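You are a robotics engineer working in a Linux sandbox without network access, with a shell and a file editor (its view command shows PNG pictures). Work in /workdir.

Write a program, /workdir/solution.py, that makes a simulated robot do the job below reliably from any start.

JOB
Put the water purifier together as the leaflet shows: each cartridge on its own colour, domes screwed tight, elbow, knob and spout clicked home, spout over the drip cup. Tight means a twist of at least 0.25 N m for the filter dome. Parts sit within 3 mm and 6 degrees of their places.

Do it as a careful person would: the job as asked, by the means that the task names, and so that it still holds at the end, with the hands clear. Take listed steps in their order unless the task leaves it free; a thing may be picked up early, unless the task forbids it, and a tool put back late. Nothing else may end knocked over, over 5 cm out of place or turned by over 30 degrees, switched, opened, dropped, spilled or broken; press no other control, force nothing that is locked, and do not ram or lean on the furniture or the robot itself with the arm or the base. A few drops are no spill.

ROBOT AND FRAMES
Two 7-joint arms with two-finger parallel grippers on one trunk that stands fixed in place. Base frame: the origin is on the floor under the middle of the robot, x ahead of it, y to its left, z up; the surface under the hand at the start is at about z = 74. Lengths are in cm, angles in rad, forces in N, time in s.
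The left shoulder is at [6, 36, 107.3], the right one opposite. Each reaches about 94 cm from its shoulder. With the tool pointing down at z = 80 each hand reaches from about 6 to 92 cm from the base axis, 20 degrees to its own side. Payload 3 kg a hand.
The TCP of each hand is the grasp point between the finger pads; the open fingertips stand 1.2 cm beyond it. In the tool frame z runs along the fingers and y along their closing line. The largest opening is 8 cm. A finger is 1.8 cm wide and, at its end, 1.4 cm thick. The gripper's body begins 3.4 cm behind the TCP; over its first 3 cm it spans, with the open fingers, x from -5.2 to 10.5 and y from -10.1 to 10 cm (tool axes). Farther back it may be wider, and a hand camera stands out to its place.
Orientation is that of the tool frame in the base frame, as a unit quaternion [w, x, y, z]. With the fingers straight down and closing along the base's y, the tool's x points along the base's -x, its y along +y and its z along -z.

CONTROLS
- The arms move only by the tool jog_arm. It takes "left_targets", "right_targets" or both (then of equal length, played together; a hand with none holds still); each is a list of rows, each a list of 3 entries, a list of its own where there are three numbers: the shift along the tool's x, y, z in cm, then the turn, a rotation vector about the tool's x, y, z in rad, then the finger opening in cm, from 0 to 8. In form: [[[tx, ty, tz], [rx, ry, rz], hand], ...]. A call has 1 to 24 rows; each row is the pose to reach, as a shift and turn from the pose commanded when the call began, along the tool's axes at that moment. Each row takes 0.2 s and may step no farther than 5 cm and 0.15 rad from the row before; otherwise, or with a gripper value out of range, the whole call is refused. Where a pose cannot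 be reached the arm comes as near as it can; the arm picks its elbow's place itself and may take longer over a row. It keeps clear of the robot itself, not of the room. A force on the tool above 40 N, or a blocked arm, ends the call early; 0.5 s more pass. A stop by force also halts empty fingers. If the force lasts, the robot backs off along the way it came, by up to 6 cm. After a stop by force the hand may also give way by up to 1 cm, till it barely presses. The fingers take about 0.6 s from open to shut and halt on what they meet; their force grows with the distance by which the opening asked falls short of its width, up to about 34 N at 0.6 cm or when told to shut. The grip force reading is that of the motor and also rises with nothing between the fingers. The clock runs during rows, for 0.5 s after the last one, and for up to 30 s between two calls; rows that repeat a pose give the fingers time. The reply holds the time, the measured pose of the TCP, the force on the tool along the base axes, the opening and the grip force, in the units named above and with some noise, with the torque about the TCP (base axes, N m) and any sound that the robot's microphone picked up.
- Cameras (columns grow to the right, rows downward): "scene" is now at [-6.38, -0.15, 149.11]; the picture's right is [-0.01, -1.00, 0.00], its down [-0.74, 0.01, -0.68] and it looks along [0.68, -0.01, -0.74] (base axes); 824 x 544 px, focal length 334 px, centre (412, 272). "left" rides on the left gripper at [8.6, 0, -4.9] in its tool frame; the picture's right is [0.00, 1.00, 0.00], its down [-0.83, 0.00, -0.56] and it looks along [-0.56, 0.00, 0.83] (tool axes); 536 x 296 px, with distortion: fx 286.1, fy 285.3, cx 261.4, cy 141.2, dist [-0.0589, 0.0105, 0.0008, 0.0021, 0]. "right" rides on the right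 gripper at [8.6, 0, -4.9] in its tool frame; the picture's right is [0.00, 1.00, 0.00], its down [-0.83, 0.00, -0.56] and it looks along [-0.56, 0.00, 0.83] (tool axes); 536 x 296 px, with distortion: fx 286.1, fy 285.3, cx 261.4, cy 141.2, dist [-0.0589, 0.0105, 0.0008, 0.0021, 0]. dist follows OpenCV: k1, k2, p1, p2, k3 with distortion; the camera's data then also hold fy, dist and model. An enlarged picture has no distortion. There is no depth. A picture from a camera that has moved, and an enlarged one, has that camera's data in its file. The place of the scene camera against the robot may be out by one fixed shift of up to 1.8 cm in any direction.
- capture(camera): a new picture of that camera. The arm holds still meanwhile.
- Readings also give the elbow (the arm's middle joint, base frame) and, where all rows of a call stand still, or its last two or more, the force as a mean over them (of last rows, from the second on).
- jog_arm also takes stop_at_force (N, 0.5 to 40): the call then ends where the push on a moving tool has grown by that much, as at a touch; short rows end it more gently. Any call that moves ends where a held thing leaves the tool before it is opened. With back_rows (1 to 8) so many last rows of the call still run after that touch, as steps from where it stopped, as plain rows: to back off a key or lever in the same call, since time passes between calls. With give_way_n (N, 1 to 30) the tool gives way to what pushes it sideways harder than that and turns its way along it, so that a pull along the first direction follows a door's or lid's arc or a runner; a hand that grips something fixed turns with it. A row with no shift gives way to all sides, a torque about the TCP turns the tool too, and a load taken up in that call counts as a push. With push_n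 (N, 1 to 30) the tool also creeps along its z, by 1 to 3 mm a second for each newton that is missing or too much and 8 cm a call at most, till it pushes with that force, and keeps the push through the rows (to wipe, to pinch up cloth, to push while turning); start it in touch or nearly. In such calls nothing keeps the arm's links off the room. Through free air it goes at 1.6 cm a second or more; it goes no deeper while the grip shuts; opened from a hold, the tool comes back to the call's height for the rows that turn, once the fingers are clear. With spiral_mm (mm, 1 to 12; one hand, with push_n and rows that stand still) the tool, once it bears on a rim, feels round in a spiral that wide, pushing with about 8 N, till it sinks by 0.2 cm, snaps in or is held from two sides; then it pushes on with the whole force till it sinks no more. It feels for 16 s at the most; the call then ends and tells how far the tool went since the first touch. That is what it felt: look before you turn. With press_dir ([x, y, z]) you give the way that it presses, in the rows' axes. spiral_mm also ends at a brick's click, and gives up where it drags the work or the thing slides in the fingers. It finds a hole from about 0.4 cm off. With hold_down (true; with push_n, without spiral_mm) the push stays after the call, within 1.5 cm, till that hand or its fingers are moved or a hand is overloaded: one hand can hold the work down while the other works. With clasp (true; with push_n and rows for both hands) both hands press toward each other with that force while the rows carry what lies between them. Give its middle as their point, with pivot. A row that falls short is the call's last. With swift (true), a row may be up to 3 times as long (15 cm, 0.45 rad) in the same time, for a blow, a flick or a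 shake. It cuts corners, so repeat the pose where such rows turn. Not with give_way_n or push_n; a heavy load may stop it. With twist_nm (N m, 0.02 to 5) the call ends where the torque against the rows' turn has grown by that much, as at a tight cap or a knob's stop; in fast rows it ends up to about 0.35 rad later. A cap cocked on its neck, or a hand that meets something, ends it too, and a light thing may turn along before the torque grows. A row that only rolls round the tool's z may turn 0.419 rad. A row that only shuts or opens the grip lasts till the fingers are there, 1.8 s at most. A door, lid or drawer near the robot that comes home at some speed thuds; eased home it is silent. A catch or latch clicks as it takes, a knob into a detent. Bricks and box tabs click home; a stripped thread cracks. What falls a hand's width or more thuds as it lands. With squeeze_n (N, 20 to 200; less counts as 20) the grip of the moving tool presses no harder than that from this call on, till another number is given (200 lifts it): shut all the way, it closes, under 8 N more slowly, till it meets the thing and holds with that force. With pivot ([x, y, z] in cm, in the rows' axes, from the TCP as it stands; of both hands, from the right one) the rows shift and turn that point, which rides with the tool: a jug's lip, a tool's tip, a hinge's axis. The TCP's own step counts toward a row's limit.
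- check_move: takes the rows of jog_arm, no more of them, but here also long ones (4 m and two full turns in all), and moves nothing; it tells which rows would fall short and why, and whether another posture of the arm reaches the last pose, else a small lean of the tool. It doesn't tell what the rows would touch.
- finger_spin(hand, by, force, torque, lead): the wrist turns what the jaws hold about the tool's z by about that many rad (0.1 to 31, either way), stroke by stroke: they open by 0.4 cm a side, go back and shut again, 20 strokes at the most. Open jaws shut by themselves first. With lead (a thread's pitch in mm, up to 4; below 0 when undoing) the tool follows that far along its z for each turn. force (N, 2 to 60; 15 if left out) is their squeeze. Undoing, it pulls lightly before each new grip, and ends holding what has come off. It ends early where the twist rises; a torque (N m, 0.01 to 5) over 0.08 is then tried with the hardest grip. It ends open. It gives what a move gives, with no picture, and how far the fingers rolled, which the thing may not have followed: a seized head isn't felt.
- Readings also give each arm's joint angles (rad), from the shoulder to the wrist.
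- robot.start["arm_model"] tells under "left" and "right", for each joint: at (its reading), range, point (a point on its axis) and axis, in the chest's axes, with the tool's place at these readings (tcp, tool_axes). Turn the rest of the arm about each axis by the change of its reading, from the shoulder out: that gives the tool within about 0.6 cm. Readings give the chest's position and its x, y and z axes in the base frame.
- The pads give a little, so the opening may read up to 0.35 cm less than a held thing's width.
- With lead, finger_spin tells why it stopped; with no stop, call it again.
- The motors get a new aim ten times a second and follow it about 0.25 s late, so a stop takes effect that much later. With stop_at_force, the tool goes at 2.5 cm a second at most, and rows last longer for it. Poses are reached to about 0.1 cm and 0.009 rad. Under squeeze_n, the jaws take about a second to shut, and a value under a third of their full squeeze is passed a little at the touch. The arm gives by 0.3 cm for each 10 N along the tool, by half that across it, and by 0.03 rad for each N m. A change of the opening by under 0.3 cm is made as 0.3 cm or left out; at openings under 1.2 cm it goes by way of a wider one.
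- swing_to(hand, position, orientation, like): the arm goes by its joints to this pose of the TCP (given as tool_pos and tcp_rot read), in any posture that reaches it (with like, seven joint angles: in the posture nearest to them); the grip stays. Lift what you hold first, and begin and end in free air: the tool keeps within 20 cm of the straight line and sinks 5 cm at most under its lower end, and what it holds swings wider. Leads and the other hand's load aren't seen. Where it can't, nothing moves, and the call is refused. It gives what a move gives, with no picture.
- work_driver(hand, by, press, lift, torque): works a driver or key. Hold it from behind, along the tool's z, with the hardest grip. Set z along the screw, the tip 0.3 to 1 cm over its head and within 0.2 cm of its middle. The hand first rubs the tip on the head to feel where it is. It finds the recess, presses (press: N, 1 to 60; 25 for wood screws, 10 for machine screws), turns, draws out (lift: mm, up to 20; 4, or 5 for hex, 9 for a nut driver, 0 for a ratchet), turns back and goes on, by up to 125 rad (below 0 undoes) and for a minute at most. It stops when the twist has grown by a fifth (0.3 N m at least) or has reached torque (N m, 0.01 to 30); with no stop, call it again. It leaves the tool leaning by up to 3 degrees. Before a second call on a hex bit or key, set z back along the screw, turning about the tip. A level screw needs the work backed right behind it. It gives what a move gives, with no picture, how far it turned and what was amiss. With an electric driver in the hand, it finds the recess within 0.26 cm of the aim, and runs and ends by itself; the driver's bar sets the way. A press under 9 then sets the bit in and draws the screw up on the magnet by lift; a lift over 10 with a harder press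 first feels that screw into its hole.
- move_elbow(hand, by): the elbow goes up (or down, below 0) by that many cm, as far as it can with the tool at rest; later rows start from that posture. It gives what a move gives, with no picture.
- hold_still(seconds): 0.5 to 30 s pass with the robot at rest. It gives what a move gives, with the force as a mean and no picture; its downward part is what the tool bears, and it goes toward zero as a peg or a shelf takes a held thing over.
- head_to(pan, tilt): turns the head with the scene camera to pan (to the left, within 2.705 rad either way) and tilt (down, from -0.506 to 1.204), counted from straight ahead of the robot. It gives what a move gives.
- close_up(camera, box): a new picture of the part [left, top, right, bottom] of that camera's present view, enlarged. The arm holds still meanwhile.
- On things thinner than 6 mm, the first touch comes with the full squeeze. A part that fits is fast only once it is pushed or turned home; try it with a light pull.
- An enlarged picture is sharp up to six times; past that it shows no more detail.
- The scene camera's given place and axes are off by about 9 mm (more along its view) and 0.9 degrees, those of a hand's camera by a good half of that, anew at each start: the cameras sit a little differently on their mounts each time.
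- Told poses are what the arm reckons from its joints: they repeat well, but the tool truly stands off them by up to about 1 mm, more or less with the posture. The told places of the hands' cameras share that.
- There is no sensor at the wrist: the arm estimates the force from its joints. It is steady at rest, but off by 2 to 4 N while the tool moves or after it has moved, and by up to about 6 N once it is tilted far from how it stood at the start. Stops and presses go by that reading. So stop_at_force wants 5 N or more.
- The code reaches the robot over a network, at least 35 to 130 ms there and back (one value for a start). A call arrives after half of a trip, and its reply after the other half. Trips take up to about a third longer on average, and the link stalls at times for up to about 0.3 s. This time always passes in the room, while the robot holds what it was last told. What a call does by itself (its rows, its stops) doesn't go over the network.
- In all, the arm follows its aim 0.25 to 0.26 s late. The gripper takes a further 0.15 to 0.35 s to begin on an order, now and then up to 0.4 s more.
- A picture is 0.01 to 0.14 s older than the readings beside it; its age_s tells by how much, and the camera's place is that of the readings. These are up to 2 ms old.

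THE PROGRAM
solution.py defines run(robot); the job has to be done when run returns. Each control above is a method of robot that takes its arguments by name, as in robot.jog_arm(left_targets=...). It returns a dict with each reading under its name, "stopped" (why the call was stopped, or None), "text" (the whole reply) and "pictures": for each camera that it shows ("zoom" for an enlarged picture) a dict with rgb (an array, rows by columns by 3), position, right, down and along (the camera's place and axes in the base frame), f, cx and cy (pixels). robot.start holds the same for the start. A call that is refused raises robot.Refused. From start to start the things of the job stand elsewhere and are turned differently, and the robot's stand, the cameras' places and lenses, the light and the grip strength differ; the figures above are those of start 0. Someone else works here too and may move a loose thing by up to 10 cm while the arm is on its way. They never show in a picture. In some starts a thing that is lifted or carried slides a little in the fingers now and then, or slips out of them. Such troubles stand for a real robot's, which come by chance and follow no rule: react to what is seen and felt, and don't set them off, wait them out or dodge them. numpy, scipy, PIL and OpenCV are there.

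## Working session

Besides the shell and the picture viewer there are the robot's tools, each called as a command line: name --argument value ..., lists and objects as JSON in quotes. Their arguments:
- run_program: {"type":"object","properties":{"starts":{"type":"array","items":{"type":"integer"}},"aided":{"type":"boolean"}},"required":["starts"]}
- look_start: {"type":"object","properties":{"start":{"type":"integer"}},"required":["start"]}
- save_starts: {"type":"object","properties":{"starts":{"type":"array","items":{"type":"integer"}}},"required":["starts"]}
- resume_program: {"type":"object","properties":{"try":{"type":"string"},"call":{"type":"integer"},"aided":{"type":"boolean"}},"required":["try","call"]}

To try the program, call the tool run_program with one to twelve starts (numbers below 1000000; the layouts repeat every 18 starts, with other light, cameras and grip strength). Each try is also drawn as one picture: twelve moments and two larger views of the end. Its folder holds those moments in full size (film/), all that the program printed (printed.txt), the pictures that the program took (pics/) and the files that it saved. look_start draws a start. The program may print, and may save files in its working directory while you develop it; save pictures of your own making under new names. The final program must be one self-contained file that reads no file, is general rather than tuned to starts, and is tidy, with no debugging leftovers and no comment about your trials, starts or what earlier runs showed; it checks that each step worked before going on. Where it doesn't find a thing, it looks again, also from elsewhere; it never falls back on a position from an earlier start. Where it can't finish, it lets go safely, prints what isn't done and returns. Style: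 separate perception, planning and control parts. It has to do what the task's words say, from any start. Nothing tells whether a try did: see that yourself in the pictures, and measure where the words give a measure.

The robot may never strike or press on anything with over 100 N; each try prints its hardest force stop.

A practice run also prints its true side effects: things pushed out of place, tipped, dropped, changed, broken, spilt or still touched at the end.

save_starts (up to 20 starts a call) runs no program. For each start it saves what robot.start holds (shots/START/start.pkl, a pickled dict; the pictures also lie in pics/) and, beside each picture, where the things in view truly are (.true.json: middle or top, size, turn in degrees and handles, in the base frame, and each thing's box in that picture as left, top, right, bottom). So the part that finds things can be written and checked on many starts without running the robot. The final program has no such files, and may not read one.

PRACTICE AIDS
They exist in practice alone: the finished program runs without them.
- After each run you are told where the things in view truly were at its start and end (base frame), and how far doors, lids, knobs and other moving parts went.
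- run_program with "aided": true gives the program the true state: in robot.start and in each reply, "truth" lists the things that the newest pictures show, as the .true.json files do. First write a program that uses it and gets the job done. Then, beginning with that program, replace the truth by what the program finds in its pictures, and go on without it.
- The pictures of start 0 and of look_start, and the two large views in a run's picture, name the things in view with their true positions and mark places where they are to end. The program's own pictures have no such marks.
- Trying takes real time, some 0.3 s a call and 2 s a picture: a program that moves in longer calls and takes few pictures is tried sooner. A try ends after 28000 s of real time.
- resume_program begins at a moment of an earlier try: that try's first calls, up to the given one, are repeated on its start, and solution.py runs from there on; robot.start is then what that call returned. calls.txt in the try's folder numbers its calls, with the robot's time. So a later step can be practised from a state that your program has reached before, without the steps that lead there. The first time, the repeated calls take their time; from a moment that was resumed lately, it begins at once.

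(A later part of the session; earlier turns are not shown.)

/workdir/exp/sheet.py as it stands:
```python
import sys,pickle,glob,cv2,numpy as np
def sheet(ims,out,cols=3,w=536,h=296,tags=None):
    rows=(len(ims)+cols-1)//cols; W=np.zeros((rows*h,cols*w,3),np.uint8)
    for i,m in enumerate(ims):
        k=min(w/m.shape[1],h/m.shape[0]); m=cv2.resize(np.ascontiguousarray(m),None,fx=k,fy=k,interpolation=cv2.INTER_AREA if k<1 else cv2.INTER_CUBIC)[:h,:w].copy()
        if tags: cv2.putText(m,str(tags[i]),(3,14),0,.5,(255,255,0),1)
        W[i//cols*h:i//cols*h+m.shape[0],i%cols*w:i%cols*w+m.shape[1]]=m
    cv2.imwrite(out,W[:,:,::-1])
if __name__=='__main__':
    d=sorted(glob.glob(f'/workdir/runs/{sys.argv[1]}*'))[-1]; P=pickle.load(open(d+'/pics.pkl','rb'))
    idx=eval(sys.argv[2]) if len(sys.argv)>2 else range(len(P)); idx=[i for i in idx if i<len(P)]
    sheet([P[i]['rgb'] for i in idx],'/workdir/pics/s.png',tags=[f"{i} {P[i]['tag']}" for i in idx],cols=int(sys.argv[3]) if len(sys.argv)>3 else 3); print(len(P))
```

```bash
cd /workdir && cat src/z_dev.py && cat exp/main_survey.py exp/p1.py exp/p2.py exp/map.py exp/dev.py exp/ed.py exp/data.py
```

```text
# development logging (not part of the final program)
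import pickle, time, os, json
DEVLOG = dict(t0=time.time(), pics=[], matches=[], truth=[], calls=0, quiet=False, file=None, n=0)
def say(*a):
    if DEVLOG['file'] is None: DEVLOG['file'] = open('log.txt' if os.path.basename(os.path.dirname(os.getcwd())) == 'runs' else '/tmp/devlog.txt', 'w')
    print('%4.0f' % (time.time() - DEVLOG['t0']), *a, file=DEVLOG['file'], flush=True)
def in_run(): return os.path.basename(os.path.dirname(os.getcwd())) == 'runs'
def log_call(name, a, r):
    h = a.get('hand') or ('left' if 'left_targets' in a else 'right')
    extra = ' '.join(l for l in r['text'].split('head pan, tilt')[-1].split('\n')[1:] if 'picture' not in l)[:260]
    opts = {k: v for k, v in a.items() if 'targets' not in k and k not in ('hand', 'position', 'orientation', 'like')}
    say('   ', name[:5], h[0], len(a.get(h + '_targets', [])) or '', opts or '', r[h + '_tool_pos'], 'F', r[h + '_ft_force'], 'w', r[h + '_width'], extra)
    if r.get('truth'): DEVLOG['truth'] = r['truth']
def log_picture(p, cam, rig):
    if not in_run(): return
    DEVLOG['n'] += 1; os.makedirs('v', exist_ok=True)
    d = {k: v for k, v in p.items() if k != 'rgb'}
    d.update(jpg=cv2.imencode('.jpg', np.asarray(p['rgb']), [cv2.IMWRITE_JPEG_QUALITY, 96])[1], cam=cam, tool={h: rig.tool(h) for h in HANDS}, q={h: rig.posture(h) for h in HANDS}, width={h: rig.width(h) for h in HANDS},
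             mount=rig.cameras[cam].mount_error, tone=rig.cameras[cam].table_tone, world=dump_world(DEVLOG['world']) if 'world' in DEVLOG else None)
    pickle.dump(d, open('v/%03d.pkl' % DEVLOG['n'], 'wb'))
def dump_world(W):
    return dict(things=[(t.kind.name, t.pose) for t in W.things], homes=[t.home for t in W.things], table=W.table, bounds=W.table_bounds, walls=[tuple(s) for s in W.walls], clutter=[tuple(s) for s in W.clutter])
def log_match(tag, kind, m, views, ref=None):
    c = apply(m.pose, kind.shape.centre); tilt = np.degrees(np.arccos(np.clip(m.pose[2, 2], -1, 1)))
    e = sum(evidence(kind.shape, m.pose[None], v, .1) for v in views); e = ''.join(str(min(9, int(10 * x))) for x in e[0, 0] / (e[1, 0] + 1e-9))
    s = '' if ref is None else 'moved %s' % np.round(offset_of(m.pose, ref, kind.shape.centre) * [1, 1, 1, 57, 57, 57], 2).tolist()
    say('%s #%d %s %.2f sh%.2f sn%.2f e%s %s tilt %.0f' % (tag, DEVLOG['n'], kind.name, m.score, m.share, snugness(kind.shape, m.pose, views), e, np.round(c, 2).tolist(), tilt), s)
    if not in_run() or (tag == 'find' and m.score < .28): return
    for i, v in enumerate(views[-2:]):
        uv = v.project(apply(m.pose, kind.shape.hull))[0]; c = (np.clip(uv.min(0), 0, [v.width, v.height]) + np.clip(uv.max(0), 0, [v.width, v.height])) / 2
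        r = max(20, .65 * np.max(np.clip(uv.max(0), 0, [v.width, v.height]) - np.clip(uv.min(0), 0, [v.width, v.height]))); k = 150 / r
        im = cv2.warpAffine(v.rgb, np.array([[k, 0, 150 - k * c[0]], [0, k, 150 - k * c[1]]]), (300, 300))
        ed = kind.shape.outline(apply(inverse(m.pose), v.eye)); P = apply(m.pose, ed[:, :3]); uv, d = v.project(P)
        for u, ok in zip(uv, v.shows(P)):
            if np.abs(u).max() < 9000: cv2.circle(im, tuple(np.round(((u - c) * k + 150) * 4).astype(int)), 3, (0, 255, 0) if ok else (255, 0, 255), -1, cv2.LINE_AA, 2)
        cv2.putText(im, '%s %d %.2f' % (tag, DEVLOG['n'] - len(views[-2:]) + 1 + i, m.score), (3, 292), 0, .55, (255, 255, 0), 1)
        DEVLOG['calls'] += 1; os.makedirs('m', exist_ok=True); cv2.imwrite('m/%04d_%s_%03d_%s.jpg' % (DEVLOG['calls'], tag.replace(' ', ''), DEVLOG['n'], kind.name.split()[-1]), im[..., ::-1])
def restore(rig, world, run):
    "skips the survey: world and camera calibration from an earlier run of the same start"
    import glob
    kinds = {k.name: k for k in KIT + [BASE, BOARD, BLOCK, LEAFLET]}; folder = glob.glob('/workdir/runs/%s*' % run)[0]
    d = pickle.load(open(folder + '/world.pkl', 'rb')); world.doubt = 0
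    world.things = [Thing(kinds[k], T) for k, T in d['things']]; world.table = d['table']; world.table_bounds = d['bounds']
    world.walls = [Solid(*s) for s in d['walls']]; world.clutter = [Solid(*s) for s in d['clutter']]; world.paint = {0: 'white', 1: 'black', 2: 'orange'}
    for t, h in zip(world.things, d['homes']): t.home = h
    if 'cams' in d:
        for c, (m, t) in d['cams'].items(): rig.cameras[c].mount_error, rig.cameras[c].table_tone = m, t
        return
    for f in sorted(glob.glob(folder + '/v/*.pkl')):
        p = pickle.load(open(f, 'rb')); rig.cameras[p['cam']].mount_error, rig.cameras[p['cam']].table_tone = p['mount'], p['tone']
def run(robot):
    rig, world = Rig(robot), World(); DEVLOG['world'] = world
    planner = Planner(world, rig); sight = Sight(rig, world, planner)
    try:
        sight.survey()
    except Exception as e:
        import traceback; say(traceback.format_exc()); print('EXC', repr(e))
    pickle.dump(dump_world(world), open('world.pkl', 'wb'))
    import resource; print('%.0f s %d MB' % (time.time() - DEVLOG['t0'], resource.getrusage(resource.RUSAGE_SELF).ru_maxrss / 1024), 'pics', DEVLOG['n'], 'missing', [k.name for k in world.missing()], 'mirages', len(world.mirages), world.paint)
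"offline planner test on the surveyed worlds"
from data import *
KINDS={k.name:k for k in KIT+[BASE,BOARD,BLOCK,LEAFLET]}
class State:
    def __init__(s): s.arms=ARMS; s.loads={h:None for h in HANDS}; s.busy_hand='right'; s.q={h:PARKED.copy() for h in HANDS}
    def posture(s,h): return s.q[h]
def world_of(n):
    d=pickle.load(open(f'/workdir/exp/world{n}.pkl','rb')); W=World(); W.doubt=0
    W.things=[Thing(KINDS[k],T) for k,T in d['things']]; W.table=d['table']; W.table_bounds=d['bounds']; W.walls=[Solid(*s) for s in d['walls']]; W.clutter=[Solid(*s) for s in d['clutter']]
    return W
STEPS=[(RING,n,-1.8) for n in NECKS]+[(k,n,0) for k,n in zip(CARTRIDGES.values(),NECKS)]+[(STOPPER,n@pose((0,0,8.5)),0) for n in NECKS]+[(DOME,n,-1.3) for n in NECKS]+[(KNOB,KNOB_STEM,0),(ELBOW,ELBOW_SOCKET@spin(np.pi),0),(CUP,CUP_RIM,0),(GRID,CUP_RIM@pose((0,0,1.2)),0),(SPOUT,SPOUT_SOCKET@spin(np.pi),0)]
def lean(T): return int(np.degrees(np.arccos(np.clip(-T[2,2],-1,1))))
def test(n,only=None):
    W=world_of(n); S=State(); P=Planner(W,S); B=W.the(BASE).pose; out=[]; t0=time.time()
    for kind,home,sink in STEPS:
        goal=Berth(B@home,B@home@pose((0,0,sink)),None,1,0); loose=[t for t in W.all_of(kind) if t.home is None]
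        if not loose: out.append(kind.name[-6:]+':none'); continue
        t=loose[0]; s=kind.name[-6:]+':'
        if not only or kind.name in only:
            if len(loose)>1:
                pl=[P.transfer(x,goal,1) for x in loose]; t=loose[int(np.argmin([p[0] for p in pl]))]
            for k in range(5):
                c,pick,b=P.transfer(t,goal)
                if pick is None or not np.isfinite(c): s+='FAIL(picks %d ends %d at %s tilt %d)'%(len(P.visits(t,t.pose[None],kind.grips)[0]),len(P.visits(t,goal.release[None],[g for g in kind.grips if g.final])[0]),t.centre.round(),180-lean(t.pose)); break
                if k==0: s+='%.0f'%c
                s+='%s%d%s'%(pick.hand[0],lean(pick.tool),'' if b is goal else 'H' if b.seat else 'T'); S.q[pick.hand]=pick.posture; S.busy_hand=pick.hand
                if b is goal: break
                t.pose=b.rest
        t.pose=goal.rest; t.home=home
        if s[-1]!=':' and (only or 'FAIL' in s or 'T' in s or 'H' in s or c>6): out.append(s)
    print(n,'%.0fs'%(time.time()-t0),' '.join(out),flush=True)
def load_world(d):
    W=World(); W.doubt=0
    W.things=[Thing(KINDS[k],T) for k,T in d['things']]; W.table=d['table']; W.table_bounds=d['bounds']; W.walls=[Solid(*s) for s in d['walls']]; W.clutter=[Solid(*s) for s in d['clutter']]
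    for t,h in zip(W.things,d.get('homes',[])): t.home=h
    return W
def load_view(run,n):
    d=pickle.load(open(glob.glob(f'/workdir/runs/{run}*/v/{n:03d}.pkl')[0],'rb')); d['rgb']=cv2.imdecode(d['jpg'],1); cam=Camera(); cam.mount_error=d['mount']; cam.table_tone=d['tone']
    S=State(); S.q=d['q']; W=load_world(d['world']); return View(d,cam,body_of(d,d['cam'])),W,S,d
if __name__=='__main__':
    for n in eval(sys.argv[1]): test(n,sys.argv[2].split(',') if len(sys.argv)>2 else None)
"why no pick"
from p1 import *
def why(P,t,parts,tools):
    s=''
    for h in HANDS:
        arm=P.arms[h]; q,ok=arm.postures_for(tools)
        for a,b in list(zip(*np.nonzero(ok)))[:3]:
            lift=P.world.ceiling(t)+HEADROOM-74; way,r=arm.follow(raised(tools[b],np.array([0,.33,.67,1])*lift),q[a,b])
            g=gaps(arm.ball_centres(way[0]),arm.balls[:,3],P.world.obstacles(t))
            s+=' %s[r%d gap%.1f(b%d) fr%.2f j%.1f]'%(h[0],r,P.arm_gap(h,way[::3],P.world.obstacles(t)).min(),g.argmin(),arm.freedom(way).min(),effort(way[1:],way[:-1]).max())
    return s
def diag(P,t,frame=None,grips=None):
    W=P.world; k=t.kind; frame=t.pose if frame is None else frame
    for i,g in enumerate(grips or k.grips):
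        parts=frame@k.symmetries; tools=parts@g.frame; b=gripper_balls(g.opening); ok=-tools[:,2,2]>np.cos(STEEPEST)
        if not ok.any(): continue
        parts,tools=parts[ok],tools[ok]; z=apply(tools,b[:,:3])[...,2]-b[:,3]-74; ff,fh=z[:,:FINGERS].min(1)+k.slack,z[:,FINGERS:].min(1)
        ways=np.concatenate([tools[None],raised(backed(tools,[g.back]*len(tools)),np.array([[.6],[2],[4.5],[8]]))]); c=apply(ways,b[:,:3])
        gp=gaps(c,b[:,3],W.solids(t)+W.clutter).min(0); wg=gaps(c,b[:,3],W.walls).min((0,2))-.3; og=gaps(apply(inverse(parts)@ways,b[:,:3]),b[:,3],k.shape.solids).min((0,2))
        M=np.array([ff-.05,fh-.5,gp[:,:FINGERS].min(1)+k.slack-.1,gp[:,FINGERS:].min(1)-.5,wg-.5,og-.1+9*(k is RING)]); j=M.min(0).argmax(); s=''
        good=M.min(0)>0
        if good.any(): s=' arm '+str([round(float(P.arm_costs(h,t,parts[good],tools[good],[g]*good.sum())[1].min()),1) for h in HANDS])+why(P,t,parts[good],tools[good])
        if M[:,j].min()>-.7: print('  g%d lean%d'%(i,lean(tools[j])),' '.join('%s %.1f'%(n,v) for n,v in zip(['floorF','floorH','fing','hand','wall','own'],M[:,j]) if v<0),s,end=' |')
    print()
if __name__=='__main__':
  for a in sys.argv[1:]:
    n,name=a.split(':'); W=world_of(int(n)); P=Planner(W,State())
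    for t in W.things:
        if name in t.kind.name and not P.visits(t,t.pose[None],t.kind.grips)[0]: print(n,t.kind.name,t.centre.round(1),'wall %.1f'%distances(W.walls[0],t.centre)); diag(P,t)
from p1 import *
COL={'dome':(200,200,255),'ring':(90,90,90),'cartridge':(255,160,0),'stopper':(0,80,255),'knob':(255,0,0),'elbow':(0,255,255),'cup':(255,0,255),'grid':(0,255,0),'spout':(255,255,0),'base':(130,130,130),'board':(150,110,60),'block':(150,110,60),'leaflet':(255,255,255)}
def mapof(W,k=4.4,extra=()):
    im=np.zeros((int(100*k),int(135*k),3),np.uint8)
    px=lambda P:np.stack([(55-P[:,1])*k,(112-P[:,0])*k],1).astype(np.int32)
    def poly(s,c,fill=True):
        h=cv2.convexHull(px(hull_points(s) if s.half[2] else s.frame[:3,3]+s.radius*apply(spin(np.arange(12)*.52),EX)))
        cv2.fillConvexPoly(im,h,c) if fill else cv2.polylines(im,[h],True,c)
    for s in W.walls: poly(s,(60,60,0))
    for s in W.clutter: poly(s,(90,0,0))
    cv2.polylines(im,[px(apply(W.table,np.array([(W.table_bounds[i,0],W.table_bounds[j,1],0) for i,j in((0,0),(0,1),(1,1),(1,0))])))],True,(80,160,80))
    for t in sorted(W.things,key=lambda t:t.kind in KIT):
        for s in t.solids: poly(s,COL[t.kind.name.split()[-1]],t.kind is not LEAFLET)
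        if t.kind is DOME: cv2.circle(im,tuple(px(apply(t.pose,np.array([[0,0,11.]])))[0]),4,(255,0,0),-1)
        if t.kind is BASE:
            for p in px(apply(t.pose,np.array([n[:3,3] for n in NECKS]))): cv2.circle(im,tuple(p),int(2.7*k),(255,255,255))
    for s in extra: poly(s,(255,255,255),False)
    for y in(36,-36): cv2.circle(im,tuple(px(np.array([[14.,y,0]]))[0]),5,(255,255,255))
    return im
if __name__=='__main__':
    ns=eval(sys.argv[1]); sheet([mapof(world_of(n)) for n in ns],'/workdir/pics/s.png',3,594,440,tags=list(ns))
"""loads src/*.py into one namespace"""
import glob,pickle,os,sys,time
for _f in sorted(glob.glob('/workdir/src/*.py')):
    exec(compile(open(_f).read(),_f,'exec'),globals())
np.set_printoptions(precision=3,suppress=True,linewidth=170)
sys.path.insert(0,'/workdir/exp')
from sheet import sheet
def rundir(n): return sorted(glob.glob(f'/workdir/runs/{int(n):03d}_*'))[-1]
def pics_of(n): return pickle.load(open(rundir(n)+'/pics.pkl','rb'))
def sub(f,a,b,n=1):
    f='/workdir/src/'+f if '/' not in f else f
    s=open(f).read(); assert s.count(a)>=1,(f,a); open(f,'w').write(s.replace(a,b) if n==0 else s.replace(a,b,n))
def between(f,a,b,new):
    f='/workdir/src/'+f if '/' not in f else f
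    s=open(f).read(); i=s.index(a); j=s.index(b,i) if b else len(s); open(f,'w').write(s[:i]+new+s[j:])
from dev import *
def dataset(n):
    "layout n (0..17): scene picture, tiles, hand pictures, truth list"
    d=glob.glob(f'/workdir/runs/01[34]_start{n+18}')[0]; P=pickle.load(open(d+'/pics.pkl','rb')); T={}
    import json
    al=[t for p in P for t in (p['truth'] or [])]
    for c in ['scene','left','right']: al+=json.load(open(f'/workdir/shots/{n}/pics/000_{c}.true.json'))['things']
    for t in al:
        if not any(k[0]==t['name'] and norm(np.subtract(k[1],t['centre']))<1.5 for k in T): T[(t['name'],tuple(t['centre']))]=t
    return P[0],[p for p in P if p['tag']=='tile'],{p['cam']:p for p in P if p['tag']=='hand'},list(T.values())
def shrink(p,k):
    m=cv2.resize(p['rgb'],None,fx=k,fy=k,interpolation=cv2.INTER_AREA); return dict(p,rgb=m,f=p['f']*k,cx=p['cx']*k,cy=p['cy']*k)
def draw(view,items,k=1,box=None,col=(0,255,0)):
    m=np.clip(view.rgb.astype(float)*200/np.percentile(view.rgb,98),0,255).astype(np.uint8); o=np.zeros(2)
    if box is not None:
        x0,y0,x1,y1=[int(max(0,b)) for b in box]; m=m[y0:y1,x0:x1]; o=np.array([x0,y0])
    m=cv2.resize(m,None,fx=k,fy=k,interpolation=cv2.INTER_CUBIC)
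    for sh,T in items:
        e=sh.outline(apply(inverse(T),view.eye)); uv,d=view.project(apply(T,e[:,:3]))
        for u in uv[(d>1)&(np.abs(uv)<9000).all(1)]: cv2.circle(m,tuple(np.round(((u-o+.5)*k-.5)*4).astype(int)),3,col,-1,cv2.LINE_AA,2)
    return m
_S=pickle.load(open('/workdir/shots/0/start.pkl','rb'))
ARMS={h:Arm(_S['arm_model'][h],pose((0,0,107.3)),EY*(-1 if h=='left' else 1)) for h in HANDS}
def body_of(p,cam):
    out=[]
    for h in HANDS:
        if h==cam: out+=finger_solids(p['tool'][h],p['width'][h])
        elif 'q' in p: out+=ARMS[h].body(p['q'][h],p['width'][h])
    return out
```

View /workdir/start0/pics/000_scene.png

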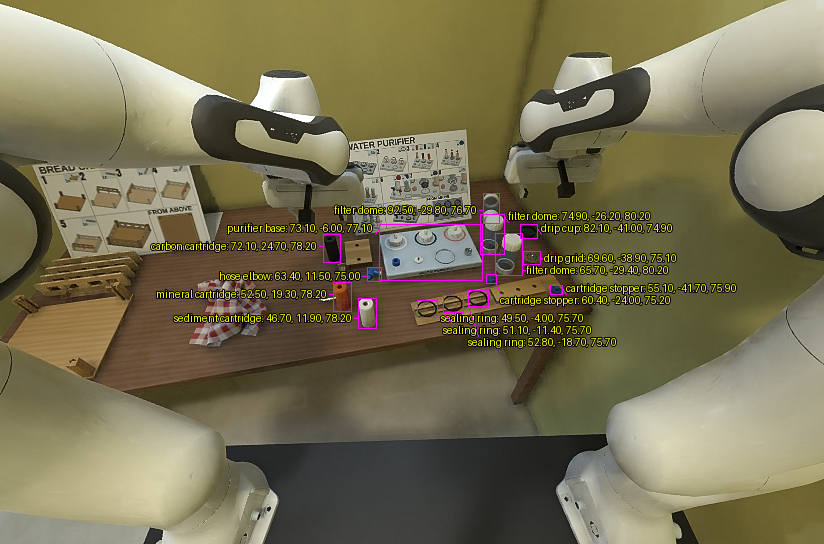

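```bash
cd /workdir && cat exp/main_drag.py exp/w1.py exp/w5.py exp/ms.py; ls runs | tail -30; free -m
```

```text
def top_of(thing, inner):
    p = apply(thing.pose, np.array(inner, float)); zs = np.arange(6, 0, -.02)
    d = np.min([distances(s, p + zs[:, None] * EZ) for s in thing.solids], 0); return p + zs[np.argmax(d < 0)] * EZ
def stroke_visit(planner, thing, top, shift):
    leans = np.radians([0, 15, -15, 25, -25, 35, -35, 50])
    turns = (spin(np.arange(24) * np.pi / 12)[:, None] @ spin(leans, EY) @ DOWN).reshape(-1, 4, 4)
    tips = np.column_stack([-.9 * np.sign(np.round(turns[:, 2, 0], 3)), np.zeros(len(turns)), np.full(len(turns), 1.2)])
    tools = pose(top + .5 * EZ - (turns[:, :3, :3] @ tips[..., None])[..., 0]) @ turns
    g = [Grip(np.eye(4), 0, 0.0, 0, 0, False)] * len(tools); parts = np.tile(thing.pose, (len(tools), 1, 1))
    b = gripper_balls(0.0); floor = (apply(tools, b[:, :3])[..., 2] - b[:, 3] - TABLE_Z).min(1)
    c = planner.hand_costs(thing, parts, tools, g) + planner.hand_costs(thing, pose(shift) @ parts, pose(shift) @ tools, g) + 1.2 * (1 + tools[:, 2, 2]) + np.where(floor > 1, 0, np.inf)
    best = (np.inf, None)
    ok = np.isfinite(c)
    for h in HANDS if ok.any() else ():
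        q, m = planner.arm_costs(h, thing, parts[ok], tools[ok], g[:ok.sum()]); m = m + c[ok]; a, i = np.unravel_index(m.argmin(), m.shape)
        if m[a, i] < best[0]: best = m[a, i], Visit(h, g[0], thing.pose, tools[ok][i], q[a, i], m[a, i])
    return best[1]
def drag(rig, planner, sight, thing, inner, shift, behind=0, force=6):
    sight.inspect(thing); c0 = thing.centre
    top = top_of(thing, apply(inverse(thing.pose), apply(thing.pose, np.array(inner, float)) - behind * unit(shift)))
    v = stroke_visit(planner, thing, top, shift)
    if v is None: print(thing.kind.name, 'no stroke'); return
    h = v.hand; way = planner.way_down(h, v); q = rig.arms[h].follow(paced(way[::-1], 3), v.posture)[0][-1]
    rig.travel(planner, h, q); rig.set_fingers(h, 0.0); rig.move(h, [*way[:2], raised(v.tool, 1.5)], 1.5)
    hgt = rig.feel(h, raised(v.tool, -1.5), 5, .2); t = rig.tool(h)
    rig.lead(h, [pose(shift) @ t], .4, push_n=force, press_dir=(t[:3, :3].T @ -EZ).tolist())
    t1 = rig.tool(h); rig.hand_view(h); rig.move(h, [raised(t1, 3), raised(t1, 18)], 2); rig.set_fingers(h, 8.0)
    thing.pose = pose(shift * (.5 if behind else 1)) @ thing.pose; a0 = thing.pose[:3, 2]
    ok = sight.inspect(thing)
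    print(thing.kind.name, 'lean', int(np.degrees(np.arccos(-v.tool[2, 2]))), 'touch %.2f' % (hgt - 1), 'tool went', (t1 - t)[:3, 3].round(2), 'seen', ok, 'part went', (thing.centre - c0).round(2), 'axis turned %.0f' % np.degrees(angle_between(a0, thing.pose[:3, 2])), thing.centre.round(1))
    if not ok: return sight.search(thing)
    return thing
def run(robot):
    rig, world = Rig(robot), World(); DEVLOG['world'] = world
    planner = Planner(world, rig); sight = Sight(rig, world, planner)
    n = int(os.getcwd().split('start')[-1]); restore(rig, world, {36: '017_start36'}.get(n, '018_start%d' % n))
    T = world.table; away = T[:3, 1]; world.walls = carried(pose(-.8 * away), world.walls)
    try:
        rig.park(planner)
        if n == 36:
            world.things = [t for t in world.things if not (t.kind is STOPPER and t.centre[2] > 77)]
            drag(rig, planner, sight, world.the(KNOB), (0, 0, 1), 2.5 * away)
            drag(rig, planner, sight, world.the(ELBOW), (0, 0, 1.9), -5 * T[:3, 0])
            drag(rig, planner, sight, world.the(SPOUT), (0, 0, 5.5), 4 * away)
        else:
            d = min(world.all_of(DOME), key=lambda t: distances(world.walls[0], t.centre)); print('wall', distances(world.walls[0], d.centre))
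            for k in range(3):
                u = unit(np.cross(d.pose[:3, 2], EZ)); u = u * np.sign(u @ away)
                d = drag(rig, planner, sight, d, (0, 0, 6.2), u * 3.2, behind=.6) or d
    except Exception as e:
        import traceback; say(traceback.format_exc()); print('EXC', repr(e))
from p1 import *
MAP={'sediment cartridge':'white cartridge','carbon cartridge':'black cartridge','mineral cartridge':'orange cartridge','cartridge stopper':'stopper','curved spout':'spout','tap knob':'knob'}
names=set()
for n in range(18):
    W=world_of(n); out=[]; errs=[]
    for t in dataset(n)[3]:
        name=t['name']; p=np.array(t['centre']); names.add(name)
        c=[x for x in W.things if x.kind.name==MAP.get(name,name)]
        if not c: continue
        x=min(c,key=lambda x:norm((x.centre-p)[:2])); e=norm((x.centre-p)[:2]); errs.append(e); tl=180-lean(x.pose)
        if e>.6 and name!='curved spout' or e>2 or (abs(tl-t['tilt'])>12 and 'cartridge'!=name[-9:]): out.append('%s %.1f tilt %d/%d'%(name,e,tl,t['tilt']))
    print(n,len(W.things),len(errs),'med %.2f'%np.median(errs),out,'clutter',len(W.clutter))
print(names)
"find_parts on the calibrated mosaics of runs 017-020"
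from p1 import *
import resource
MAP={'sediment cartridge':'white cartridge','carbon cartridge':'black cartridge','mineral cartridge':'orange cartridge','cartridge stopper':'stopper','curved spout':'spout','tap knob':'knob'}
def run_of(n): return sorted(d for d in glob.glob(f'/workdir/runs/0[12][7890]_start{n+36}') if os.path.exists(d+'/world.pkl'))[-1].split('/')[-1]
def mosaic_of(n):
    r=run_of(n); v,_,S,d=load_view(r,1); W=world_of(n); W.clutter=[]; W.things=[t for t in W.things if t.kind not in KIT]
    import dev; Sight(None,W,None).calibrate_scene(v); return v,W
if __name__=='__main__':
  for n in eval(sys.argv[1]):
    v,W=mosaic_of(n); t0=time.time(); find_parts(W,v); tr=dataset(n)[3]; out=[]
    for x in W.parts:
        c=[t for t in tr if MAP.get(t['name'],t['name'])==x.kind.name]; e=min([norm((np.array(t['centre'])-x.centre)[:2]) for t in c]+[99])
        if (e>1 and c and len(c)>=KIT.count(x.kind)) or x.kind is SPOUT or (x.score<SURE and x.kind is not DOME): out.append('%s %.2f e%.1f %s t%d'%(x.kind.name[-6:],x.score,e,x.centre.round(),180-lean(x.pose)))
    print(n,'%.0fs %dMB'%(time.time()-t0,resource.getrusage(0).ru_maxrss/1024),'miss',[k.name[-6:] for k in W.missing()],' | '.join(out),flush=True)
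    pickle.dump(dump_world(W),open(f'/tmp/w{n}.pkl','wb'))
"contact sheet of a run's match pictures: ms.py rundir regex [last n]"
import sys,glob,re,cv2,numpy as np
from sheet import sheet
fs=[f for d in sys.argv[1].split(',') for f in sorted(glob.glob(f'/workdir/runs/{d}*/m/*.jpg')) if re.search(sys.argv[2],f.split('/')[-1])]
fs=fs[-int(sys.argv[3]):] if len(sys.argv)>3 else fs[:24]
sheet([cv2.imread(f)[...,::-1].copy() for f in fs],'/workdir/pics/s.png',min(6,len(fs)),300,300); print(len(fs))
015_start40
016_start36
016_start37
016_start38
016_start39
017_start36
017_start37
017_start38
017_start39
018_start40
018_start41
018_start42
018_start43
018_start44
018_start45
018_start46
018_start47
018_start48
018_start49
018_start50
018_start51
019_start52
019_start53
020_start42
020_start45
020_start46
021_start36
021_start48
022_start36
022_start51
               total        used        free      shared  buff/cache   available
Mem:            3984         327        3645          13         236        3657
Swap:              0           0           0
```

```bash
cd /workdir && grep -rn "finger_spin" runs/009*/calls.txt | head; grep -n -i "roll\|twist" runs/009*/printed.txt | cut -c1-420 | head -12; export OMP_NUM_THREADS=1 OPENBLAS_NUM_THREADS=1; cd exp; python3 p1.py "[6,13,14]"
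```

```text
76:76 113.3 s finger_spin
78:78 163.7 s finger_spin
80:80 190.1 s finger_spin
82:82 202.2 s finger_spin
48:   right dt 16.7 [71.6, -18.94, 88.99] F [-0.2, -1.1, -0.3] M [0.23, 0.02, -0.06] w 6.75 0.0 | ['hardest press of base, trunk or arm so far: 51 N\nstops so far: 3\nfingers rolled: 3.002\nstrokes: 3']
51:   right dt 50.4 [71.58, -18.94, 88.41] F [-1.4, -1.2, 1.1] M [0.27, 0.05, 0.17] w 6.66 0.0 | ['hardest press of base, trunk or arm so far: 51 N\nstops so far: 3\nfingers rolled: 12.008\nstrokes: 5']
54:   right dt 26.4 [71.61, -18.96, 88.27] F [-0.3, -3.1, 0.2] M [0.13, -0.04, -0.04] w 6.7 0.1 | ['hardest press of base, trunk or arm so far: 51 N\nstops so far: 3\nfingers rolled: 3.718\nstrokes: 3\nstopped: the twist at the wrist rose to the torque asked for']
55:      the twist at the wrist rose to the torque asked for [ 0.271  0.618 -0.019  1.674  0.017  0.864  0.541] clock: 190.1
57:   right dt 12.1 [71.65, -18.98, 88.31] F [-1.0, -1.9, -1.5] M [0.05, -0.08, 0.06] w 6.66 0.0 | ['hardest press of base, trunk or arm so far: 51 N\nstops so far: 3\nfingers rolled: 0.0\nstrokes: 2\nstopped: the twist at the wrist rose to the torque asked for']
58:      the twist at the wrist rose to the torque asked for [ 0.271  0.618 -0.021  1.676  0.024  0.862  0.553] clock: 202.2
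6 9s r dome:12r3Tl30Tr0  elbow:12l25Hr0 spout:10l44Hr0
13 13s g ring:8l0Tr0 g ring:FAIL(picks 0 ends 34 at [ 35. -24.  76.] tilt 1) r dome:13r44Tl30Tr0 r dome:13r0Tr30Tr0  elbow:16r4Tr52Hr0 ip cup:FAIL(picks 0 ends 28 at [ 44. -69.  75.] tilt 180) p grid:FAIL(picks 0 ends 29 at [ 35. -24.  75.] tilt 152) spout:9r53Hr0
14 18s topper:13r15Tr45Tr22 r dome:8r33Tr0 r dome:12r44Tr30Tr0 r dome:11r0Tr30Tr0  elbow:11l52Hl0 ip cup:FAIL(picks 1 ends 37 at [ 29. -54.  75.] tilt 180) spout:9l31Hr0
```

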